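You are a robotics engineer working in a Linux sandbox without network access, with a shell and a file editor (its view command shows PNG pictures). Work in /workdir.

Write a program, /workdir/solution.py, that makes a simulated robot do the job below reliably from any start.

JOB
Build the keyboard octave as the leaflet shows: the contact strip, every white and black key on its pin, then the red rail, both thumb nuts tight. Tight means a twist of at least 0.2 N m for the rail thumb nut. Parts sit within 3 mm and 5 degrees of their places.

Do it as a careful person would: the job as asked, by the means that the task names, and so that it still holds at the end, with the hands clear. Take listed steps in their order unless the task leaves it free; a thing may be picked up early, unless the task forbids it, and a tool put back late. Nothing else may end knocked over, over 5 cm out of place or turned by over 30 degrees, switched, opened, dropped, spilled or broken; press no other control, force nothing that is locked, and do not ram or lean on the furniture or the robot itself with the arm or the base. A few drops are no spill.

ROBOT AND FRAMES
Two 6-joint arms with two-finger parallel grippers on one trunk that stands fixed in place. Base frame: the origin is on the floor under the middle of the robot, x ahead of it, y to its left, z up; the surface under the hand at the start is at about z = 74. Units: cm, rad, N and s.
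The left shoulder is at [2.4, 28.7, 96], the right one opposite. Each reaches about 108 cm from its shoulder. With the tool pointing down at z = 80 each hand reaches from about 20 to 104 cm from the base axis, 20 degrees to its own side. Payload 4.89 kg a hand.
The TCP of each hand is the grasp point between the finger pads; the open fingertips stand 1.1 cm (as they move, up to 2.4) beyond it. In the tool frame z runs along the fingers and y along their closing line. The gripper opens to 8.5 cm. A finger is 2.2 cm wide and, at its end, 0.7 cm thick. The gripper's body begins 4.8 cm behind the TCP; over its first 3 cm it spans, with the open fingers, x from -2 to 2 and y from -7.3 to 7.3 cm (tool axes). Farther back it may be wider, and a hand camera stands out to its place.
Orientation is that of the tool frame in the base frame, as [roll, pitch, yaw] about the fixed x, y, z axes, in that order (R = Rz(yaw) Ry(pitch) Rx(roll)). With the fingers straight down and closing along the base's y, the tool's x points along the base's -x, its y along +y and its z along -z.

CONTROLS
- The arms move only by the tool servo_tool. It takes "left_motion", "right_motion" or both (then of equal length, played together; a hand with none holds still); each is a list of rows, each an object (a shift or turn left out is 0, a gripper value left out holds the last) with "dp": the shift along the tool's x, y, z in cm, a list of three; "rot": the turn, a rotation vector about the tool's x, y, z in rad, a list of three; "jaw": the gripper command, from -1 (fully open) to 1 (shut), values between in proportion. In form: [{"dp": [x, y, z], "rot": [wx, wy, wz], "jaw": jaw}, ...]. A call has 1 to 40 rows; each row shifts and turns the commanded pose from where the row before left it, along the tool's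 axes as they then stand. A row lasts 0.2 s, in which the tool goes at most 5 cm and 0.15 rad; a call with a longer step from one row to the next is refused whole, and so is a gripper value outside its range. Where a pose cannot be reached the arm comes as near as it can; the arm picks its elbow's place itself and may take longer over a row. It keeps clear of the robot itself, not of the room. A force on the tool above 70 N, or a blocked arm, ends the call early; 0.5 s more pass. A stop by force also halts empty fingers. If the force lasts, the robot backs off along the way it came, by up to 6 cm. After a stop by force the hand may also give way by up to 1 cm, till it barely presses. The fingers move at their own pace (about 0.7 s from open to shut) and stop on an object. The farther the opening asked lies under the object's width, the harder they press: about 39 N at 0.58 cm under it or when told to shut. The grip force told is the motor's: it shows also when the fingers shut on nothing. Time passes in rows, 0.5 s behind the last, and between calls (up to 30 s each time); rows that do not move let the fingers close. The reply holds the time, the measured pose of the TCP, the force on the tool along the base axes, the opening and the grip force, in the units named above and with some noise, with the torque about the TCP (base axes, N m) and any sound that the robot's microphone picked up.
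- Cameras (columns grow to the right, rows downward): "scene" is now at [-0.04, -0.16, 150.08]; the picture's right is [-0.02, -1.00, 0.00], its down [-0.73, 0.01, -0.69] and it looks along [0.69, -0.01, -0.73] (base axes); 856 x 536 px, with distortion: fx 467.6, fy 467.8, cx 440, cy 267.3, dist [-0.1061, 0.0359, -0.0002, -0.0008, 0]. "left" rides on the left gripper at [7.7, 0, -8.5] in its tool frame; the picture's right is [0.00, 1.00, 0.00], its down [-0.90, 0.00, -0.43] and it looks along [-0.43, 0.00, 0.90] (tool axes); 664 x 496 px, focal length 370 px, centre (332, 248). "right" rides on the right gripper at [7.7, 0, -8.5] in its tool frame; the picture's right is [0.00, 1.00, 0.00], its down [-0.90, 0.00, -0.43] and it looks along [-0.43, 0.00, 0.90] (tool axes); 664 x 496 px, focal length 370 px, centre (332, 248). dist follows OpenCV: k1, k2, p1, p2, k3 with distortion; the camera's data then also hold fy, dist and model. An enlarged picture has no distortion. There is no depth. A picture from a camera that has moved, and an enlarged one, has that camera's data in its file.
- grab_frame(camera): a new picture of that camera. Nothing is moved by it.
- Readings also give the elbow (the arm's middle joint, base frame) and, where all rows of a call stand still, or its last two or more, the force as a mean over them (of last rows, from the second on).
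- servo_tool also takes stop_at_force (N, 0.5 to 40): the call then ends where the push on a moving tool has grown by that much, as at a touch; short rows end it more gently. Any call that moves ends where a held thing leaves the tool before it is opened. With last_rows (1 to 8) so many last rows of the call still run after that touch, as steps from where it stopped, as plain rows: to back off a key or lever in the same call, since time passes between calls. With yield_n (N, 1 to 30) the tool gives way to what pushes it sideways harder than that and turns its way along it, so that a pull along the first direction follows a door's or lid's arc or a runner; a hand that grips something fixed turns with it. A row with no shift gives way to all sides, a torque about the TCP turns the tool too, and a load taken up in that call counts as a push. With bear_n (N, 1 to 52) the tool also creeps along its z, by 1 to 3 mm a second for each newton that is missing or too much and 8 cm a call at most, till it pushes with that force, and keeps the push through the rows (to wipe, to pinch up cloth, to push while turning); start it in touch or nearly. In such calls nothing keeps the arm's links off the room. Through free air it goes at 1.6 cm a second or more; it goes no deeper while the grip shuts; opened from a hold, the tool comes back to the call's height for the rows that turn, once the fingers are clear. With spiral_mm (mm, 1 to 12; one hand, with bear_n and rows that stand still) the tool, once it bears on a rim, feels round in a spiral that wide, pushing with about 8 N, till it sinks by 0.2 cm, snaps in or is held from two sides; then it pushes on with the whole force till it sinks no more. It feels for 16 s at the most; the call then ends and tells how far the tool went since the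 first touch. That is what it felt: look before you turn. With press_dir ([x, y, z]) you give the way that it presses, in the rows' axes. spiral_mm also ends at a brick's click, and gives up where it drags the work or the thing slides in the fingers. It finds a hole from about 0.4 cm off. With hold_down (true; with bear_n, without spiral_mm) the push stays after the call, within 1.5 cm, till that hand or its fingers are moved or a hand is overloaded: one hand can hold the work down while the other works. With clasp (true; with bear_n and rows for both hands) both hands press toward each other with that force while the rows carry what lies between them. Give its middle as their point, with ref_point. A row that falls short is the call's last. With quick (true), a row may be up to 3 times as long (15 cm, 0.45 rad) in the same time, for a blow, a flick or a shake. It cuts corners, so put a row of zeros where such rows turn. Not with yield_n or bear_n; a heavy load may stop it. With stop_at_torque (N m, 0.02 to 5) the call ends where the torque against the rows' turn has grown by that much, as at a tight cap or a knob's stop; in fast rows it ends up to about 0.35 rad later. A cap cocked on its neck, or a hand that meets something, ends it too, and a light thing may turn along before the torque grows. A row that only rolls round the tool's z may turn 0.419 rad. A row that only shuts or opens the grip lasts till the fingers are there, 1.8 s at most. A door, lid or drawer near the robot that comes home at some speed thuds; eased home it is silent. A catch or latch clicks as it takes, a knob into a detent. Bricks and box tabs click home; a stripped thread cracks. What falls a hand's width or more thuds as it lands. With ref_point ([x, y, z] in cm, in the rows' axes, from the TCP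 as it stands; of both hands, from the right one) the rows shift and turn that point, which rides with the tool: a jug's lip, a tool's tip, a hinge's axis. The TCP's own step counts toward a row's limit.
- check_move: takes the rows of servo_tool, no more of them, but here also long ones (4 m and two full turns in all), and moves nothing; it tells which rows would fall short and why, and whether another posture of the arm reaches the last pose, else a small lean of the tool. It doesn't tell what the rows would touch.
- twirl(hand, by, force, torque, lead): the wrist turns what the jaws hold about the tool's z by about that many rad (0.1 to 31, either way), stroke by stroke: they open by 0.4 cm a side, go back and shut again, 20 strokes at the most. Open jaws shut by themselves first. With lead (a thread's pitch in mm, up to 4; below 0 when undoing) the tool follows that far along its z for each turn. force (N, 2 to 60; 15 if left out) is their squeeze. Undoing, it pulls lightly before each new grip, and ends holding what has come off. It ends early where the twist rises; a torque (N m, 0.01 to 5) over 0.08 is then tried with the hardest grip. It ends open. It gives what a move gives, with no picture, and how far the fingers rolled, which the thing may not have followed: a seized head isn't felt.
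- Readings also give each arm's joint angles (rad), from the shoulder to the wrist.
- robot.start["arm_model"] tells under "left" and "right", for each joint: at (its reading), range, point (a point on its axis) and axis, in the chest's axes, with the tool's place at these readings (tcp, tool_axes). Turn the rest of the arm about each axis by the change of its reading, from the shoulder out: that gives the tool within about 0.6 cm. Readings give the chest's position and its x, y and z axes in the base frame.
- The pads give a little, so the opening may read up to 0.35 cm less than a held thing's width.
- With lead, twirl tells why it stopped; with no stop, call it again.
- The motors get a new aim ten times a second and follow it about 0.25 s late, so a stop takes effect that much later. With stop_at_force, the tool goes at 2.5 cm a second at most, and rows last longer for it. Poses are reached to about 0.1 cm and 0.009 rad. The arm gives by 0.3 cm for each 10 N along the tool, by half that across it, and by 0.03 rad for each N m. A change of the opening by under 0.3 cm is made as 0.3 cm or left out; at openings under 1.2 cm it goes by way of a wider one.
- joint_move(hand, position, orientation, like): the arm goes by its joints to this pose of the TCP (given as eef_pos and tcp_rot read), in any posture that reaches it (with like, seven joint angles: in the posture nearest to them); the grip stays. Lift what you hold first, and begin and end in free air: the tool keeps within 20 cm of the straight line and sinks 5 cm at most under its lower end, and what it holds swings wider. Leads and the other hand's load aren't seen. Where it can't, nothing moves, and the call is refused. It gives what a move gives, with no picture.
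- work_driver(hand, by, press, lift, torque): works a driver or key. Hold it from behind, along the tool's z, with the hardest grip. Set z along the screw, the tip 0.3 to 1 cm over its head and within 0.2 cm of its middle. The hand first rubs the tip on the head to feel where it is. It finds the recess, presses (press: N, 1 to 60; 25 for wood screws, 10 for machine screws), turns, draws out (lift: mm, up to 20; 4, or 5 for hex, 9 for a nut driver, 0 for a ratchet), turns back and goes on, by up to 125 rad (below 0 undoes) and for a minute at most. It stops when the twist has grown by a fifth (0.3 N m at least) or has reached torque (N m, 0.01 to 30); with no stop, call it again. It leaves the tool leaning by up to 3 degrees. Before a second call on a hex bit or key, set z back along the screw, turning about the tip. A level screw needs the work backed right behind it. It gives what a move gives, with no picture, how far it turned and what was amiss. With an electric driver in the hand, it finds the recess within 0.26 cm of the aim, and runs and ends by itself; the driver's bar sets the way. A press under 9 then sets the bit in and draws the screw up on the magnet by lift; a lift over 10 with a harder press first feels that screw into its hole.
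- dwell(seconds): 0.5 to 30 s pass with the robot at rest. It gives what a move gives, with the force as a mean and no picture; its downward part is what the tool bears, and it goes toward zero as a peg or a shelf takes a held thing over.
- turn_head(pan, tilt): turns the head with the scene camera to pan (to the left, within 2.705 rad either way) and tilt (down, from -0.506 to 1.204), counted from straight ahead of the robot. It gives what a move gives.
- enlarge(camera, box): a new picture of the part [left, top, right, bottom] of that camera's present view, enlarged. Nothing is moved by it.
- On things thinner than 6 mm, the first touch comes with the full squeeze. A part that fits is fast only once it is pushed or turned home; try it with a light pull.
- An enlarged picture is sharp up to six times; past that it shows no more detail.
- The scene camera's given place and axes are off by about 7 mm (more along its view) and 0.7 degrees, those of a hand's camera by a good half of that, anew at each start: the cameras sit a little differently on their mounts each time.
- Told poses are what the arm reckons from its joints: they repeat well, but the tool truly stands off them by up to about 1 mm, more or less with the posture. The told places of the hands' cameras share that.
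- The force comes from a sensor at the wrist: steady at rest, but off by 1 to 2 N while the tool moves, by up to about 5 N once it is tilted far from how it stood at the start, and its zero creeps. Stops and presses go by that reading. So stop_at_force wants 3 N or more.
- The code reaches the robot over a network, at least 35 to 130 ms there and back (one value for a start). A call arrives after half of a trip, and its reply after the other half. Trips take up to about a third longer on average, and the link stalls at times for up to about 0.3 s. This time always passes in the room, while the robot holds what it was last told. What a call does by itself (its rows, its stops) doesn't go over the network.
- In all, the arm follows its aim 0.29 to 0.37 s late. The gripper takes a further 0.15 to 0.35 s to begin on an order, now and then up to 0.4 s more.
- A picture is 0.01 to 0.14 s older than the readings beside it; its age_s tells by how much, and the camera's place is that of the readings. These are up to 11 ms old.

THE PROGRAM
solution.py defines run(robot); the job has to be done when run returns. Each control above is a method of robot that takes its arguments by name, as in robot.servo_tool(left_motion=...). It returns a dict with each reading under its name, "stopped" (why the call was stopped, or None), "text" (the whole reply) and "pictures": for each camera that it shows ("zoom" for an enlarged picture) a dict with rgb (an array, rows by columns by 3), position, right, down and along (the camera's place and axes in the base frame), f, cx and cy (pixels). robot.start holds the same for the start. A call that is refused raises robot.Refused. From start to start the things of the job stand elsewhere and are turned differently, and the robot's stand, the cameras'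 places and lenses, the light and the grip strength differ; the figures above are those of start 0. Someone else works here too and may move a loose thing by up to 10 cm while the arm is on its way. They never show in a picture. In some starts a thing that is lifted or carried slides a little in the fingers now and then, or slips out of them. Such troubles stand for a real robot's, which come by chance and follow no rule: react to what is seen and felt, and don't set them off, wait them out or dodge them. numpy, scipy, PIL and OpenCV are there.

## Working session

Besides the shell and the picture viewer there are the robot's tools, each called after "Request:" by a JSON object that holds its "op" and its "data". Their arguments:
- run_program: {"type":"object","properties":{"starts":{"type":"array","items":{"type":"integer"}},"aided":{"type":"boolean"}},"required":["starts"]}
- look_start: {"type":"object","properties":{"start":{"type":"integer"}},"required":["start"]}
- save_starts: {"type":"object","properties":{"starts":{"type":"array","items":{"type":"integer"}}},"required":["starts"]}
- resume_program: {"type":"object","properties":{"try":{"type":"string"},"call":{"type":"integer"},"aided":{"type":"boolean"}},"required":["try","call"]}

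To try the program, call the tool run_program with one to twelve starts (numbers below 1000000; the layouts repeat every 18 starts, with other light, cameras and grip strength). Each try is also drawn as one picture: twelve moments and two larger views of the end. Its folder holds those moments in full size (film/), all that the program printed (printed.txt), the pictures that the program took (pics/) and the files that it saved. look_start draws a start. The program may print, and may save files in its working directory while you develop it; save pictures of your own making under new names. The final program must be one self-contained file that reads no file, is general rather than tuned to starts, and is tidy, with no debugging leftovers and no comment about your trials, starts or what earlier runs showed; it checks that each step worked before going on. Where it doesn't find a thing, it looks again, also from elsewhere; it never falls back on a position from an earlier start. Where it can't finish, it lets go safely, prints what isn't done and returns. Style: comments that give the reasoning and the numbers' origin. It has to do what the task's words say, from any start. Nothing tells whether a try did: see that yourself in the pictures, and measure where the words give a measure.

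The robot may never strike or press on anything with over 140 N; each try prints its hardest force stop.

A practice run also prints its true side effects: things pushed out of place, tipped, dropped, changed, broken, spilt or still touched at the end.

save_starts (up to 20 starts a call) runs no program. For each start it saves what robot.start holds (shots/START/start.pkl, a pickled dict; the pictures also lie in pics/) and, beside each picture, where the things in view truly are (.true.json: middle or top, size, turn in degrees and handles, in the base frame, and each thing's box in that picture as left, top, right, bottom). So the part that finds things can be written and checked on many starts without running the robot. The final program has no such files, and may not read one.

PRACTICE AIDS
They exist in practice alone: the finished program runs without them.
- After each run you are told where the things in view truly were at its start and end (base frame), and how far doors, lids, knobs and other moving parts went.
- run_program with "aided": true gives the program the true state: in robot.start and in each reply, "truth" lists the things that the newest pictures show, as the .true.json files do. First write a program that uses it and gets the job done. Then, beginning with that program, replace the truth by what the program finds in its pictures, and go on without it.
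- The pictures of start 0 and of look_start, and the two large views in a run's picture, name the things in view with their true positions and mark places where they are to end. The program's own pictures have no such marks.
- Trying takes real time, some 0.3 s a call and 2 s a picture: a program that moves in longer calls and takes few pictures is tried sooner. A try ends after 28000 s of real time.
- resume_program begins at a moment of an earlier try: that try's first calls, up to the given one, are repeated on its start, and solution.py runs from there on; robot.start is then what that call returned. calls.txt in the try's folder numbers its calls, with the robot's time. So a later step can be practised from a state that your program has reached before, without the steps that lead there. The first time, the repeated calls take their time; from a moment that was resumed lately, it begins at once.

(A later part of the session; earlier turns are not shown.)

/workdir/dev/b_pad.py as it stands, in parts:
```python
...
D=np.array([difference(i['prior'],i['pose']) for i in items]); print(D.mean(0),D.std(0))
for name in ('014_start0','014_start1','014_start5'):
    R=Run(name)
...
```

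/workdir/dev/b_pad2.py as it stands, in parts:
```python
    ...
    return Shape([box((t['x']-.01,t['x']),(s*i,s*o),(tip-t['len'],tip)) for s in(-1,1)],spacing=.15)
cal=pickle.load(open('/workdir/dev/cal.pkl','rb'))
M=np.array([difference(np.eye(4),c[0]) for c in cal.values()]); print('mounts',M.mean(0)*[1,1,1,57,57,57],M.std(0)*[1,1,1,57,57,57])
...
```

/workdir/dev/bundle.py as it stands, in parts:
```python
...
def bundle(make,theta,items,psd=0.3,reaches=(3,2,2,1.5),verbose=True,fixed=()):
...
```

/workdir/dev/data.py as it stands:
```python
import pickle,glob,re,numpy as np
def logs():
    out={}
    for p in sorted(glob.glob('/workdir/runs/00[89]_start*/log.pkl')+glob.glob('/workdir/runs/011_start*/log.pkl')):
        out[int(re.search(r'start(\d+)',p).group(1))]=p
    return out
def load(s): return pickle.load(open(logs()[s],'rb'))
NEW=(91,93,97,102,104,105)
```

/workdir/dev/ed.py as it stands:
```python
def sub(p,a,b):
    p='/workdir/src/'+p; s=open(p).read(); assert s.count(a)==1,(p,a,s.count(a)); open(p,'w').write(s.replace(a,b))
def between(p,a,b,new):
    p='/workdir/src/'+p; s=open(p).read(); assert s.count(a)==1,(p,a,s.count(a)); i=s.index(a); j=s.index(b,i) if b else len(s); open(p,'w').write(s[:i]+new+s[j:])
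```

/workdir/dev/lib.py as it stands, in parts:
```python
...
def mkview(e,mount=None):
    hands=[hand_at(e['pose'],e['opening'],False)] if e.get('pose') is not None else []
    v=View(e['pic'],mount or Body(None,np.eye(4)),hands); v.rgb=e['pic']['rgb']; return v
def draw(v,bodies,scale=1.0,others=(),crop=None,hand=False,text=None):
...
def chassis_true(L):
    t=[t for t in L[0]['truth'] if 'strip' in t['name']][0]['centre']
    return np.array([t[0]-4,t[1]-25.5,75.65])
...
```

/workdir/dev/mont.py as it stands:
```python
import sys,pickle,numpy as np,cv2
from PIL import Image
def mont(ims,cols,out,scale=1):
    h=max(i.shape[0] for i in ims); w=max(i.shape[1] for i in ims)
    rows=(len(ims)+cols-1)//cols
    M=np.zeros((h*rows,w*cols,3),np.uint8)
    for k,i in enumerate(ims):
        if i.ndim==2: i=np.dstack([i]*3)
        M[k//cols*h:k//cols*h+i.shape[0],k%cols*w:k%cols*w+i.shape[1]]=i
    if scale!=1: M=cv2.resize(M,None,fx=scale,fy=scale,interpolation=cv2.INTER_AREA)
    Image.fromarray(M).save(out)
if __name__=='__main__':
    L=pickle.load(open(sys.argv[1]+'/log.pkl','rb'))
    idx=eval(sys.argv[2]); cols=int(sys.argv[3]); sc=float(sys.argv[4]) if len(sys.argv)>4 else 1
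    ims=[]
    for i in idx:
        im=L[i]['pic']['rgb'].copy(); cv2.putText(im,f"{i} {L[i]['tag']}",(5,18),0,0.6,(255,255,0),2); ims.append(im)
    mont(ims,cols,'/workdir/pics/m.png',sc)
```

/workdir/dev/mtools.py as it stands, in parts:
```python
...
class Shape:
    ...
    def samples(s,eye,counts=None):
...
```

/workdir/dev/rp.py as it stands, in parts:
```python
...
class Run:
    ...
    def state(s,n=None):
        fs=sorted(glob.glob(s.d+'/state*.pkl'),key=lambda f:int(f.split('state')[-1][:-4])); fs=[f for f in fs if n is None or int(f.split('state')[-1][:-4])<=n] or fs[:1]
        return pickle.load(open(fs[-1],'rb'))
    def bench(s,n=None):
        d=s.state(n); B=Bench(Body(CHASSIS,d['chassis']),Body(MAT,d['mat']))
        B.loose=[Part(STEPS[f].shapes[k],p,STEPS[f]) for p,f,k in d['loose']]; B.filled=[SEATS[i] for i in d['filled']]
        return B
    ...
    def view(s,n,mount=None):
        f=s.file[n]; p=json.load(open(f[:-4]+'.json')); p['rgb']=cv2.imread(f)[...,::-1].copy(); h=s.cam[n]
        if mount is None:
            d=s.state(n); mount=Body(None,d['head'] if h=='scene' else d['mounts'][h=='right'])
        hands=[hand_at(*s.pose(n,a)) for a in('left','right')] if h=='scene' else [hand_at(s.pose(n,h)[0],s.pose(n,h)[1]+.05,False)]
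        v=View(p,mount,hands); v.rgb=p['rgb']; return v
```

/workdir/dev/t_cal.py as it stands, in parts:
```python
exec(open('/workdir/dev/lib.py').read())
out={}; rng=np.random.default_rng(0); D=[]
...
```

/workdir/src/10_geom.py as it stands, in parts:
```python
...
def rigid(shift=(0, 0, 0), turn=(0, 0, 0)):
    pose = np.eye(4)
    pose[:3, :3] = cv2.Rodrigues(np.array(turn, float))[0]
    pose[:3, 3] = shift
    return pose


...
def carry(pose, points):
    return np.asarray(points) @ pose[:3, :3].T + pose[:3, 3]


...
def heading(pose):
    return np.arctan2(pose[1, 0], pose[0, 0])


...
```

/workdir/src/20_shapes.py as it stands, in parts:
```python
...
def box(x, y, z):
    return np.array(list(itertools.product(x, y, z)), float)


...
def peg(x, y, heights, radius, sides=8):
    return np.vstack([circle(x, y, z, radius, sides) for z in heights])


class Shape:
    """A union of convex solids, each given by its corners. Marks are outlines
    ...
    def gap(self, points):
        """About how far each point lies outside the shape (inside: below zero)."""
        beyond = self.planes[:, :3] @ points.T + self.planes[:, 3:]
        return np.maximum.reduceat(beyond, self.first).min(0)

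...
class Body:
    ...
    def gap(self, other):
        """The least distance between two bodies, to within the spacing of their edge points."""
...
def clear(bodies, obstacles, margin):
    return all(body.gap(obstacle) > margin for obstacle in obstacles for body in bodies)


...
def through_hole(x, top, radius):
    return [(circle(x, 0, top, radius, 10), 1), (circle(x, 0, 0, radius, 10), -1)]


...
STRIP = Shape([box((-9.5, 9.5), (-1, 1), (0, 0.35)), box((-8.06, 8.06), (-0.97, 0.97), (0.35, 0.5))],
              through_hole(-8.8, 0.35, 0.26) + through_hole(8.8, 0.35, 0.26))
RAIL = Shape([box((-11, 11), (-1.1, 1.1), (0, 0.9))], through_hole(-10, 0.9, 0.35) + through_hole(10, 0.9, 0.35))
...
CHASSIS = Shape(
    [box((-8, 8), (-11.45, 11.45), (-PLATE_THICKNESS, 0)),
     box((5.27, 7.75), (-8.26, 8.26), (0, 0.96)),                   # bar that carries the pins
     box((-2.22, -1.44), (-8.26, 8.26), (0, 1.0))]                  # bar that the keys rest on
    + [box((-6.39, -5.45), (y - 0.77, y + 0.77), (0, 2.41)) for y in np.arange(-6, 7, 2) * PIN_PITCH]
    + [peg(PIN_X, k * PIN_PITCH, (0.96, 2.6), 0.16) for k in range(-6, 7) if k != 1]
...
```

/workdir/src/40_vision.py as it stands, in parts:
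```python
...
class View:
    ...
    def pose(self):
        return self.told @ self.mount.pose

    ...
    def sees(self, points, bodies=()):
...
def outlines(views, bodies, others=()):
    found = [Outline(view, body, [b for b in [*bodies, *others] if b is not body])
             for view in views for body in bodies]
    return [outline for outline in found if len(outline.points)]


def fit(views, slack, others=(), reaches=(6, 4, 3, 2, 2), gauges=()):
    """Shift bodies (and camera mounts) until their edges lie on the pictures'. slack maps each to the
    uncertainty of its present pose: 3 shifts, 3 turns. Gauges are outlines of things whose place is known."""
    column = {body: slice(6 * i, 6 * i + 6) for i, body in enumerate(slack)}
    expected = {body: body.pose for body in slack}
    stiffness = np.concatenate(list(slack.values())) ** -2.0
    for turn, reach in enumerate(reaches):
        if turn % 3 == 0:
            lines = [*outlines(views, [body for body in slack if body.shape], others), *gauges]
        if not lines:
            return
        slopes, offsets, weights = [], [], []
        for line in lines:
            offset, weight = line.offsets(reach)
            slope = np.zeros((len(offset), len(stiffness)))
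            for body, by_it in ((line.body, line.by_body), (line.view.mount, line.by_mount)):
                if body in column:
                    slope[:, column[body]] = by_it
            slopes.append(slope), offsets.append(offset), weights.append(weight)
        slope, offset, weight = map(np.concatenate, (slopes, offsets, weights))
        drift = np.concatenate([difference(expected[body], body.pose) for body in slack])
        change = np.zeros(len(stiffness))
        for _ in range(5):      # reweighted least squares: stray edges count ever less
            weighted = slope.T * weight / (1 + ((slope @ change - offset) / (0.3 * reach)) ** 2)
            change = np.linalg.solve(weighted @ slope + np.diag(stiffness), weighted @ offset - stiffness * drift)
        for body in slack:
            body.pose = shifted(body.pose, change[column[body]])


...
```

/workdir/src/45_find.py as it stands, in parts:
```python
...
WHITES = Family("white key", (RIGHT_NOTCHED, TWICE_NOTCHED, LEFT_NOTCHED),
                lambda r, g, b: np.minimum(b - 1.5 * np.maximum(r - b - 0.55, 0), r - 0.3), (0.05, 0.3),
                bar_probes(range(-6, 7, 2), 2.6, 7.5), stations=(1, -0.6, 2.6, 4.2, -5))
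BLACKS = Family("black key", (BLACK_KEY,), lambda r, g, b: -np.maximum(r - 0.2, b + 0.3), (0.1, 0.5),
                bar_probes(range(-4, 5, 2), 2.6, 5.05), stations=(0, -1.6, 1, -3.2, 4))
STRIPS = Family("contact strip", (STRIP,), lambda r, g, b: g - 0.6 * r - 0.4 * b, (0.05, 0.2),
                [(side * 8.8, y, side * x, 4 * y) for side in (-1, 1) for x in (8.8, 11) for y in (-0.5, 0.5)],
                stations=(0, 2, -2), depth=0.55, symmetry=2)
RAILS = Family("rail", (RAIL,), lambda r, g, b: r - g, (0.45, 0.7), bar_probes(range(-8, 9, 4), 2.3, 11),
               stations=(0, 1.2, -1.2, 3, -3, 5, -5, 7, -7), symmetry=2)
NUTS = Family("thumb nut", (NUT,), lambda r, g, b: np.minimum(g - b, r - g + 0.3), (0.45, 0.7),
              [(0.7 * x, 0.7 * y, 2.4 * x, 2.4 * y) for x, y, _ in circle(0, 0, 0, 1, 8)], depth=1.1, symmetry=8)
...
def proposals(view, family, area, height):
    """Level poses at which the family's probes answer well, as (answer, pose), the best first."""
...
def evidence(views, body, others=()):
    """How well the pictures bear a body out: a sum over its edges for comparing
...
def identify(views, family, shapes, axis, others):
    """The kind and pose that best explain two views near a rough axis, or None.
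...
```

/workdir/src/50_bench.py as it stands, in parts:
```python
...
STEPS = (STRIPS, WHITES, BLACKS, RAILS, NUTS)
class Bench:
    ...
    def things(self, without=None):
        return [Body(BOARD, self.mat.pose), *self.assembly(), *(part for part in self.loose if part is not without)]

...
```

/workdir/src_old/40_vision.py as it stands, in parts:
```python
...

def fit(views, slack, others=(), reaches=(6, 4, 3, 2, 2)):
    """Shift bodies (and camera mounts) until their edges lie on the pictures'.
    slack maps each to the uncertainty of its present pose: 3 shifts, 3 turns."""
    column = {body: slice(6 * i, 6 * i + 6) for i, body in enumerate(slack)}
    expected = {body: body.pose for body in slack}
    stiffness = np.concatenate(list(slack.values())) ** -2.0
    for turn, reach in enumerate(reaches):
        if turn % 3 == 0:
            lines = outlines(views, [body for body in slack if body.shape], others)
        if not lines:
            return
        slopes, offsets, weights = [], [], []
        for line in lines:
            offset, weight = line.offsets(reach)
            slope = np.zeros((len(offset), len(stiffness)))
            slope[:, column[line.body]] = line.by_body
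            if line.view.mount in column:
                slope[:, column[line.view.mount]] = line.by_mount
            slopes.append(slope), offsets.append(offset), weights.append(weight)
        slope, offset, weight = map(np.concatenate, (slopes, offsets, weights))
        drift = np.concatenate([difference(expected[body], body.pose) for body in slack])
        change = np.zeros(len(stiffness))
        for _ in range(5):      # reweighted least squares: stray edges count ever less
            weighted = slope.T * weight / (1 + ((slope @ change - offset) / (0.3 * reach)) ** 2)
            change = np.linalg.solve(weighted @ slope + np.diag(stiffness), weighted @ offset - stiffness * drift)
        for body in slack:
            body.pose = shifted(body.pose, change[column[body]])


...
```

```bash
cd /workdir; cp src_old/45_find.py src_old/20_shapes.py src/; python - <<'E'
exec(open('/workdir/dev/ed.py').read())
sub('40_vision.py','''def fit(views, slack, others=(), reaches=(6, 4, 3, 2, 2), gauges=()):
    """Shift bodies (and camera mounts) until their edges lie on the pictures'. slack maps each to the
    uncertainty of its present pose: 3 shifts, 3 turns. Gauges are outlines of things whose place is known."""''','''def fit(views, slack, others=(), reaches=(6, 4, 3, 2, 2)):
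    """Shift bodies (and camera mounts) until their edges lie on the pictures'.
    slack maps each to the uncertainty of its present pose: 3 shifts, 3 turns."""''')
sub('40_vision.py','''            lines = [*outlines(views, [body for body in slack if body.shape], others), *gauges]
''','''            lines = outlines(views, [body for body in slack if body.shape], others)
''')
E
cat > dev/b_data.py <<'E'
# collect (view, part pose) samples of lying parts, with two-view poses
exec(open('/workdir/dev/lib.py').read())
import copy
cal=pickle.load(open('/workdir/dev/cal.pkl','rb'))
FAM={'white':WHITES,'black':BLACKS,'strip':STRIPS,'nut':NUTS,'hinge':RAILS}
out=[]
for name in('014_start0','014_start5'):
    R=Run(name); ns=sorted(int(f.split('state')[-1][:-4]) for f in glob.glob(R.d+'/state*.pkl')); B=R.bench(ns[1])
    for n in R.file:
        if 22<n<=90 and R.cam[n]!='scene':
            v=R.view(n)
            for p in B.loose:
                if norm(v.pose[:3,3]-p.middle)<32 and v.sees(carry(p.pose,p.shape.corners)).all():
                    o=[t for t in B.things(p) if t.gap(p)<4]
                    if evidence([v],p,o)[1]>.7: out.append((('run',name,n),STEPS.index(p.family),p.family.shapes.index(p.shape),p.pose))
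for s in NEW:
    L=load(s); ch=Body(CHASSIS,cal[s,'right'][1]); I=[i for i,e in enumerate(L) if e['tag'].startswith('pair')]
    for i in I[::2]:
        e=L[i]; views=[mkview(L[j],Body(None,cal[s,e['hand']][0])) for j in (i,i+1)]
        t=min([t for t in e['truth'] if t['name']==e['t']['name']],key=lambda t:norm(np.subtract(t['centre'],e['t']['centre'])))
        fam=[f for k,f in FAM.items() if k in t['name']][0]; c=np.array(t['centre'])
        sp=[p for _,p in proposals(views[0],fam,(c[0]-15,c[0]+15,c[1]-15,c[1]+15),76.3) if norm(p[:3,3]-c)<4]
        if not sp: continue
        p=identify(views,fam,fam.shapes,rigid(c,(0,0,heading(sp[0]))),[ch])
        if p and norm(p.middle-c)<.4:
            for j in(i,i+1): out.append((('log',s,j),STEPS.index(fam),fam.shapes.index(p.shape),p.pose))
pickle.dump(out,open('/workdir/dev/samples.pkl','wb')); import collections; print(collections.Counter((o[0][0],o[1]) for o in out))
E
time OMP_NUM_THREADS=1 python dev/b_data.py
```

```text
Counter({('log', 2): 58, ('run', 1): 57, ('log', 1): 46, ('run', 2): 36, ('run', 4): 30})
real	2m13.642s
user	2m12.353s
sys	0m1.355s
```

```bash
cd /workdir; cat > dev/b_keys.py <<'E'
exec(open('/workdir/dev/lib.py').read()); exec(open('/workdir/dev/bundle.py').read())
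cal=pickle.load(open('/workdir/dev/cal.pkl','rb')); S=pickle.load(open('/workdir/dev/samples.pkl','rb'))
_R={}; _V={}; _L={}
def getview(k):
    if k not in _V:
        if k[0]=='run': _V[k]=_R.setdefault(k[1],None) or _R.__setitem__(k[1],Run(k[1])) or _R[k[1]]; _V[k]=_R[k[1]].view(k[2])
        else:
            if k[1] not in _L: _L.clear(); _L[k[1]]=load(k[1])
            e=_L[k[1]][k[2]]; _V[k]=mkview(e,Body(None,cal[k[1],e['hand']][0]))
    return _V[k]
def items(fam): return [dict(view=getview(k),pose=P.copy(),sd=[.1,.1,.1,.006,.006,.006],extra=j) for k,f,j,P in S if f==fam]
def white(t,kind):
    r,l=[(t['n'],t['w']),(t['n2'],t['n2']),(t['w'],t['n'])][kind]
    return Shape([box((-t['L'],t['sh']),(-t['w'],t['w']),(0,t['h'])),box((t['sh'],t['L']),(-r,l),(0,t['h']))],through_hole(t['hx'],t['h'],t['hr']),spacing=.15)
def black(t,_):
    return Shape([box((-t['L'],t['L']),(-t['w'],t['w']),(0,t['h'])),np.r_[box((-t['L'],t['e']),(-t['w'],t['w']),[t['h']]),box((t['f'],t['e']),(-t['tw'],t['tw']),[t['H']])]],through_hole(t['hx'],t['h'],t['hr']),spacing=.15)
def nut(t,_): return Shape([peg(0,0,(0,t['h']),t['r'],24)],through_hole(0,t['h'],t['hr']))
if __name__=='__main__':
    I=items(1); bundle(white,dict(L=7.5,sh=-2.6,w=1.1,n=.55,n2=.55,h=1.8,hx=6.5,hr=.19),I,reaches=(5,3,2,2,1.5))
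    I=items(2); bundle(black,dict(L=5.05,e=2.5,w=.55,tw=.47,f=-4.61,h=1.8,H=2.9,hx=4.06,hr=.2),I,reaches=(3,2,2,1.5))
    mont([draw(i['view'],[i['body']],2,crop=200) for i in I[::8][:12]],4,'/workdir/pics/m.png')
    I=items(4); bundle(nut,dict(h=1.3,r=1.28,hr=.34),I,reaches=(3,2,2,1.5))
E
time OMP_NUM_THREADS=1 python dev/b_keys.py
```

```text
103 views; med res 0.11 L=7.502(0.003) sh=-2.699(0.003) w=1.118(0.001) n=0.544(0.002) n2=0.545(0.001) h=1.751(0.003) hx=6.519(0.005) hr=0.205(0.003)
94 views; med res 0.24 L=5.014(0.003) e=2.510(0.004) w=0.540(0.001) tw=0.459(0.001) f=-4.543(0.005) h=1.788(0.005) H=2.878(0.004) hx=4.039(0.005) hr=0.221(0.003)
30 views; med res 0.16 h=1.073(0.011) r=1.246(0.003) hr=0.338(0.004)
real	0m11.980s
user	0m10.679s
sys	0m1.313s
```

View /workdir/pics/m.png

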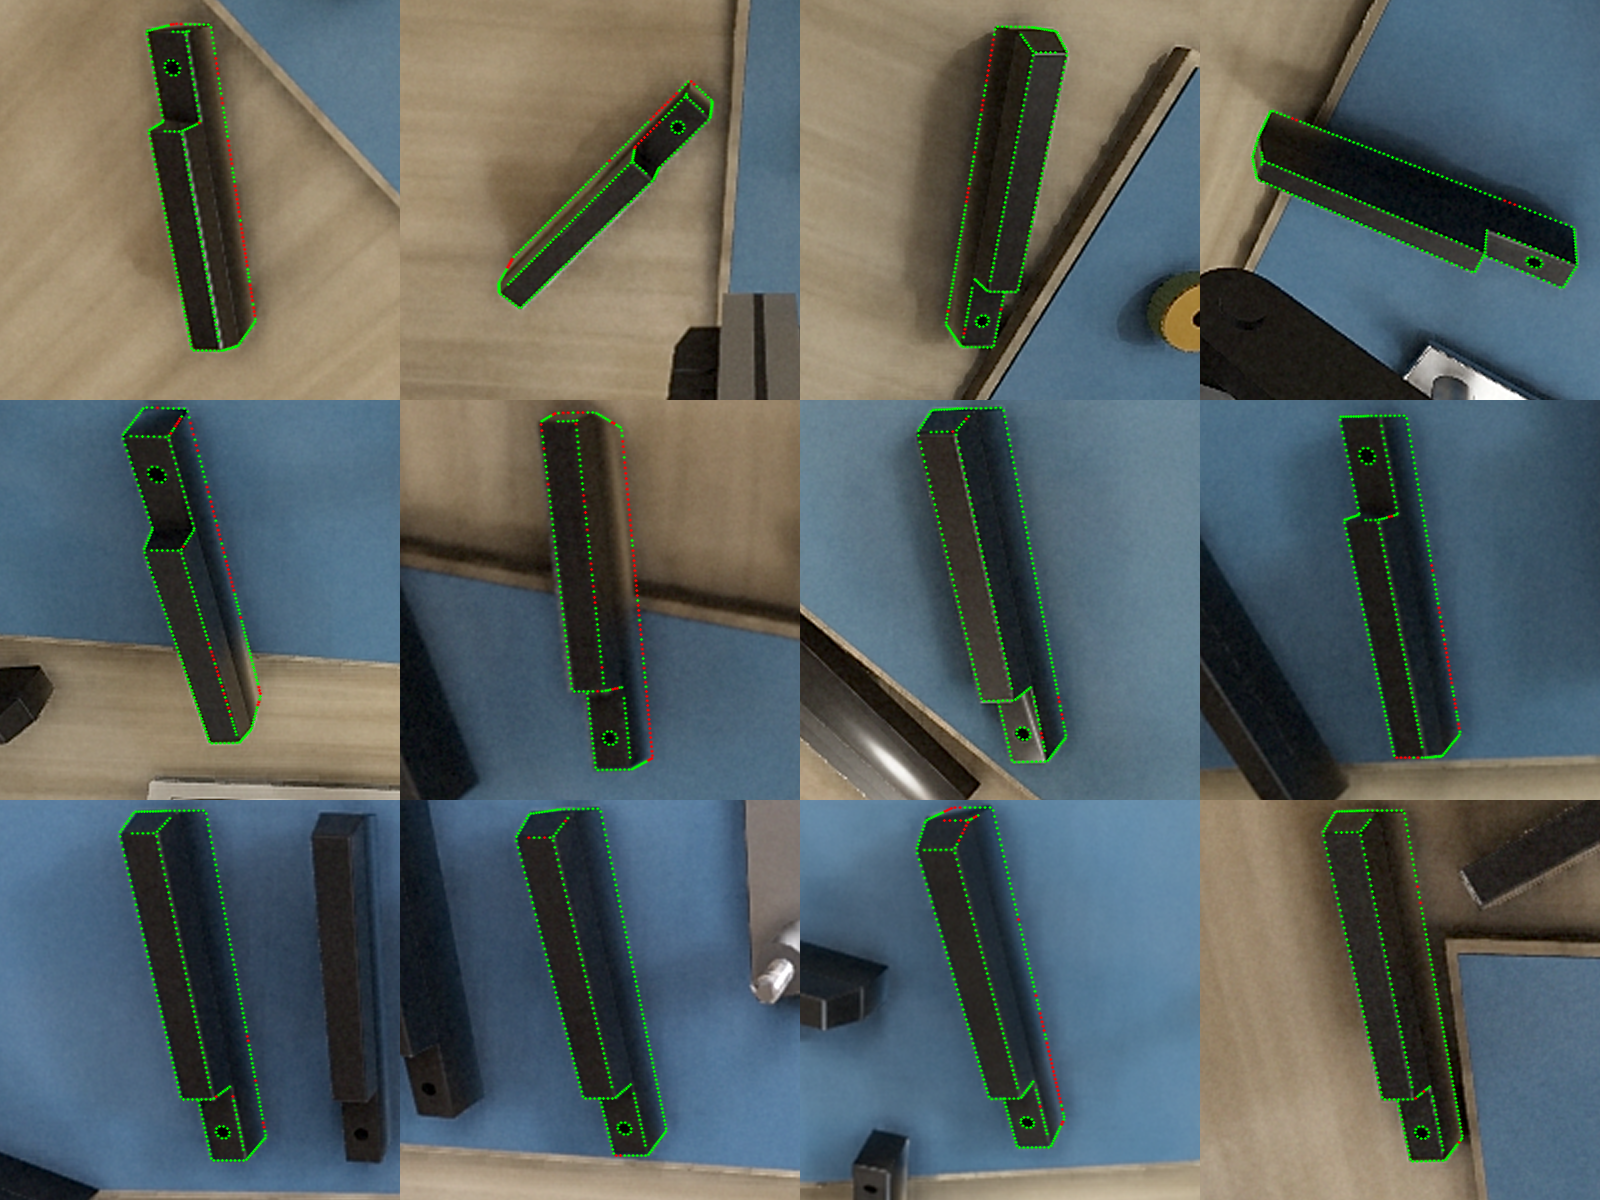

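```bash
cd /workdir; cat > dev/b_ch.py <<'E'
exec(open('/workdir/dev/lib.py').read()); exec(open('/workdir/dev/bundle.py').read())
cal=pickle.load(open('/workdir/dev/cal.pkl','rb'))
def chassis(t,_):
    return Shape([box((-t['X'],t['X']),(-t['Y'],t['Y']),(-t['T'],0)),box((t['b0'],t['b1']),(-t['bY'],t['bY']),(0,t['bh'])),box((t['r0'],t['r1']),(-t['rY'],t['rY']),(0,t['rh']))]
    +[box((t['g0'],t['g1']),(y-t['gw'],y+t['gw']),(0,t['gh'])) for y in np.arange(-6,7,2)*t['P']]
    +[peg(t['px'],k*t['P'],(t['bh'],2.6),t['pr']) for k in range(-6,7) if k!=1]
    +[s for side in(-1,1) for s in(peg(t['sx'],t['sy']*side,(0,1.35),.16),peg(t['qx'],t['qy']*side,(0,t['qh']),t['qr'],16),peg(t['qx'],t['qy']*side,(t['qh'],4.9),t['ur']))],spacing=.25)
T=dict(X=8,Y=11.45,T=.6,b0=5.27,b1=7.75,bY=8.26,bh=.96,r0=-2.22,r1=-1.44,rY=8.26,rh=1.,g0=-6.39,g1=-5.45,gw=.77,gh=2.41,P=1.175,px=6.43,pr=.16,sx=1.69,sy=8.8,qx=6.45,qy=10.,qh=2.85,qr=.69,ur=.3)
I=[]; RS=[]
for s in logs():
    L=load(s)
    for e in L:
        if e['tag']=='calib': v=mkview(e,Body(None,cal[s,e['hand']][0])); del v.rgb; I.append(dict(view=v,pose=cal[s,e['hand']][1].copy(),sd=[.1,.1,.1,.003,.003,.003]))
    if len(I)>100: break
bundle(chassis,T,I,reaches=(3,2,2,1.5),fixed=['X'])
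del I
def strip(t,_): return Shape([box((-t['L'],t['L']),(-t['w'],t['w']),(0,t['h'])),box((-t['l'],t['l']),(-t['w2'],t['w2']),(t['h'],t['H']))],through_hole(-t['hx'],t['h'],t['hr'])+through_hole(t['hx'],t['h'],t['hr']),spacing=.2)
def rail(t,_): return Shape([box((-t['L'],t['L']),(-t['w'],t['w']),(0,t['h']))],through_hole(-t['hx'],t['h'],t['hr'])+through_hole(t['hx'],t['h'],t['hr']),spacing=.2)
SS=[];RR=[]
for s in logs():
    L=load(s); C=chassis_true(L)
    for e in L:
        if e.get('hand')=='left' and e.get('pose') is not None:
            v=mkview(e,Body(None,cal[s,'left'][0]))
            for shape,P,out in((STRIP,rigid((C[0]+4,C[1]+25.5,76.1),(0,0,np.pi/2)),SS),(RAIL,rigid((C[0]+10,C[1]+25.5,76.1),(0,0,np.pi/2)),RR)):
                if v.sees(carry(P,shape.corners)).mean()>.9:
                    b=Body(shape,P); fit([v],{b:[.2,.2,.1,.005,.005,.01]})
                    if evidence([v],b)[1]>.7: out.append(dict(view=v,pose=b.pose,sd=[.1,.1,.1,.004,.004,.004]))
bundle(strip,dict(L=9.5,w=1,h=.35,l=8.06,w2=.97,H=.5,hx=8.8,hr=.26),SS,reaches=(3,2,2,1.5),fixed=['L'])
bundle(rail,dict(L=11,w=1.1,h=.9,hx=10,hr=.35),RR,reaches=(3,2,2,1.5),fixed=['L'])
mont([draw(i['view'],[i['body']],2,crop=330) for i in SS[::5][:3]+RR[::5][:3]],3,'/workdir/pics/m.png')
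E
time OMP_NUM_THREADS=1 python dev/b_ch.py; ls runs/007_start2/pics runs/010_start2/pics | head -30
```

```text
104 views; med res 0.27 Y=11.459(0.002) T=0.444(0.012) b0=5.303(0.004) b1=7.792(0.005) bY=8.293(0.003) bh=0.997(0.006) r0=-2.171(0.002) r1=-1.392(0.003) rY=8.300(0.003) rh=0.970(0.005) g0=-6.379(0.002) g1=-5.449(0.002) gw=0.790(0.001) gh=2.443(0.005) P=1.179(0.000) px=6.522(0.004) pr=0.114(0.001) sx=1.667(0.006) sy=8.769(0.005) qx=6.471(0.004) qy=9.984(0.003) qh=2.923(0.006) qr=0.694(0.001) ur=0.316(0.002)
24 views; med res 0.15 w=0.950(0.003) h=0.271(0.017) l=7.952(0.006) w2=0.903(0.004) H=0.412(0.013) hx=8.841(0.009) hr=0.248(0.007)
31 views; med res 0.16 w=1.116(0.001) h=0.799(0.005) hx=10.009(0.007) hr=0.358(0.004)
runs/007_start2/pics:
000_left.json
000_left.png
000_right.json
000_right.png
000_scene.json
000_scene.png
005_right.json
005_right.png
006_zoom.json
006_zoom.png
018_left.json
018_left.png
023_scene.json
023_scene.png
034_right.json
034_right.png
036_zoom.json
036_zoom.png
039_scene.json
039_scene.png
042_scene.json
042_scene.png
043_zoom.json
043_zoom.png

runs/010_start2/pics:
037_zoom.json
037_zoom.png
038_right.json
real	0m29.832s
user	0m26.678s
sys	0m3.050s
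```

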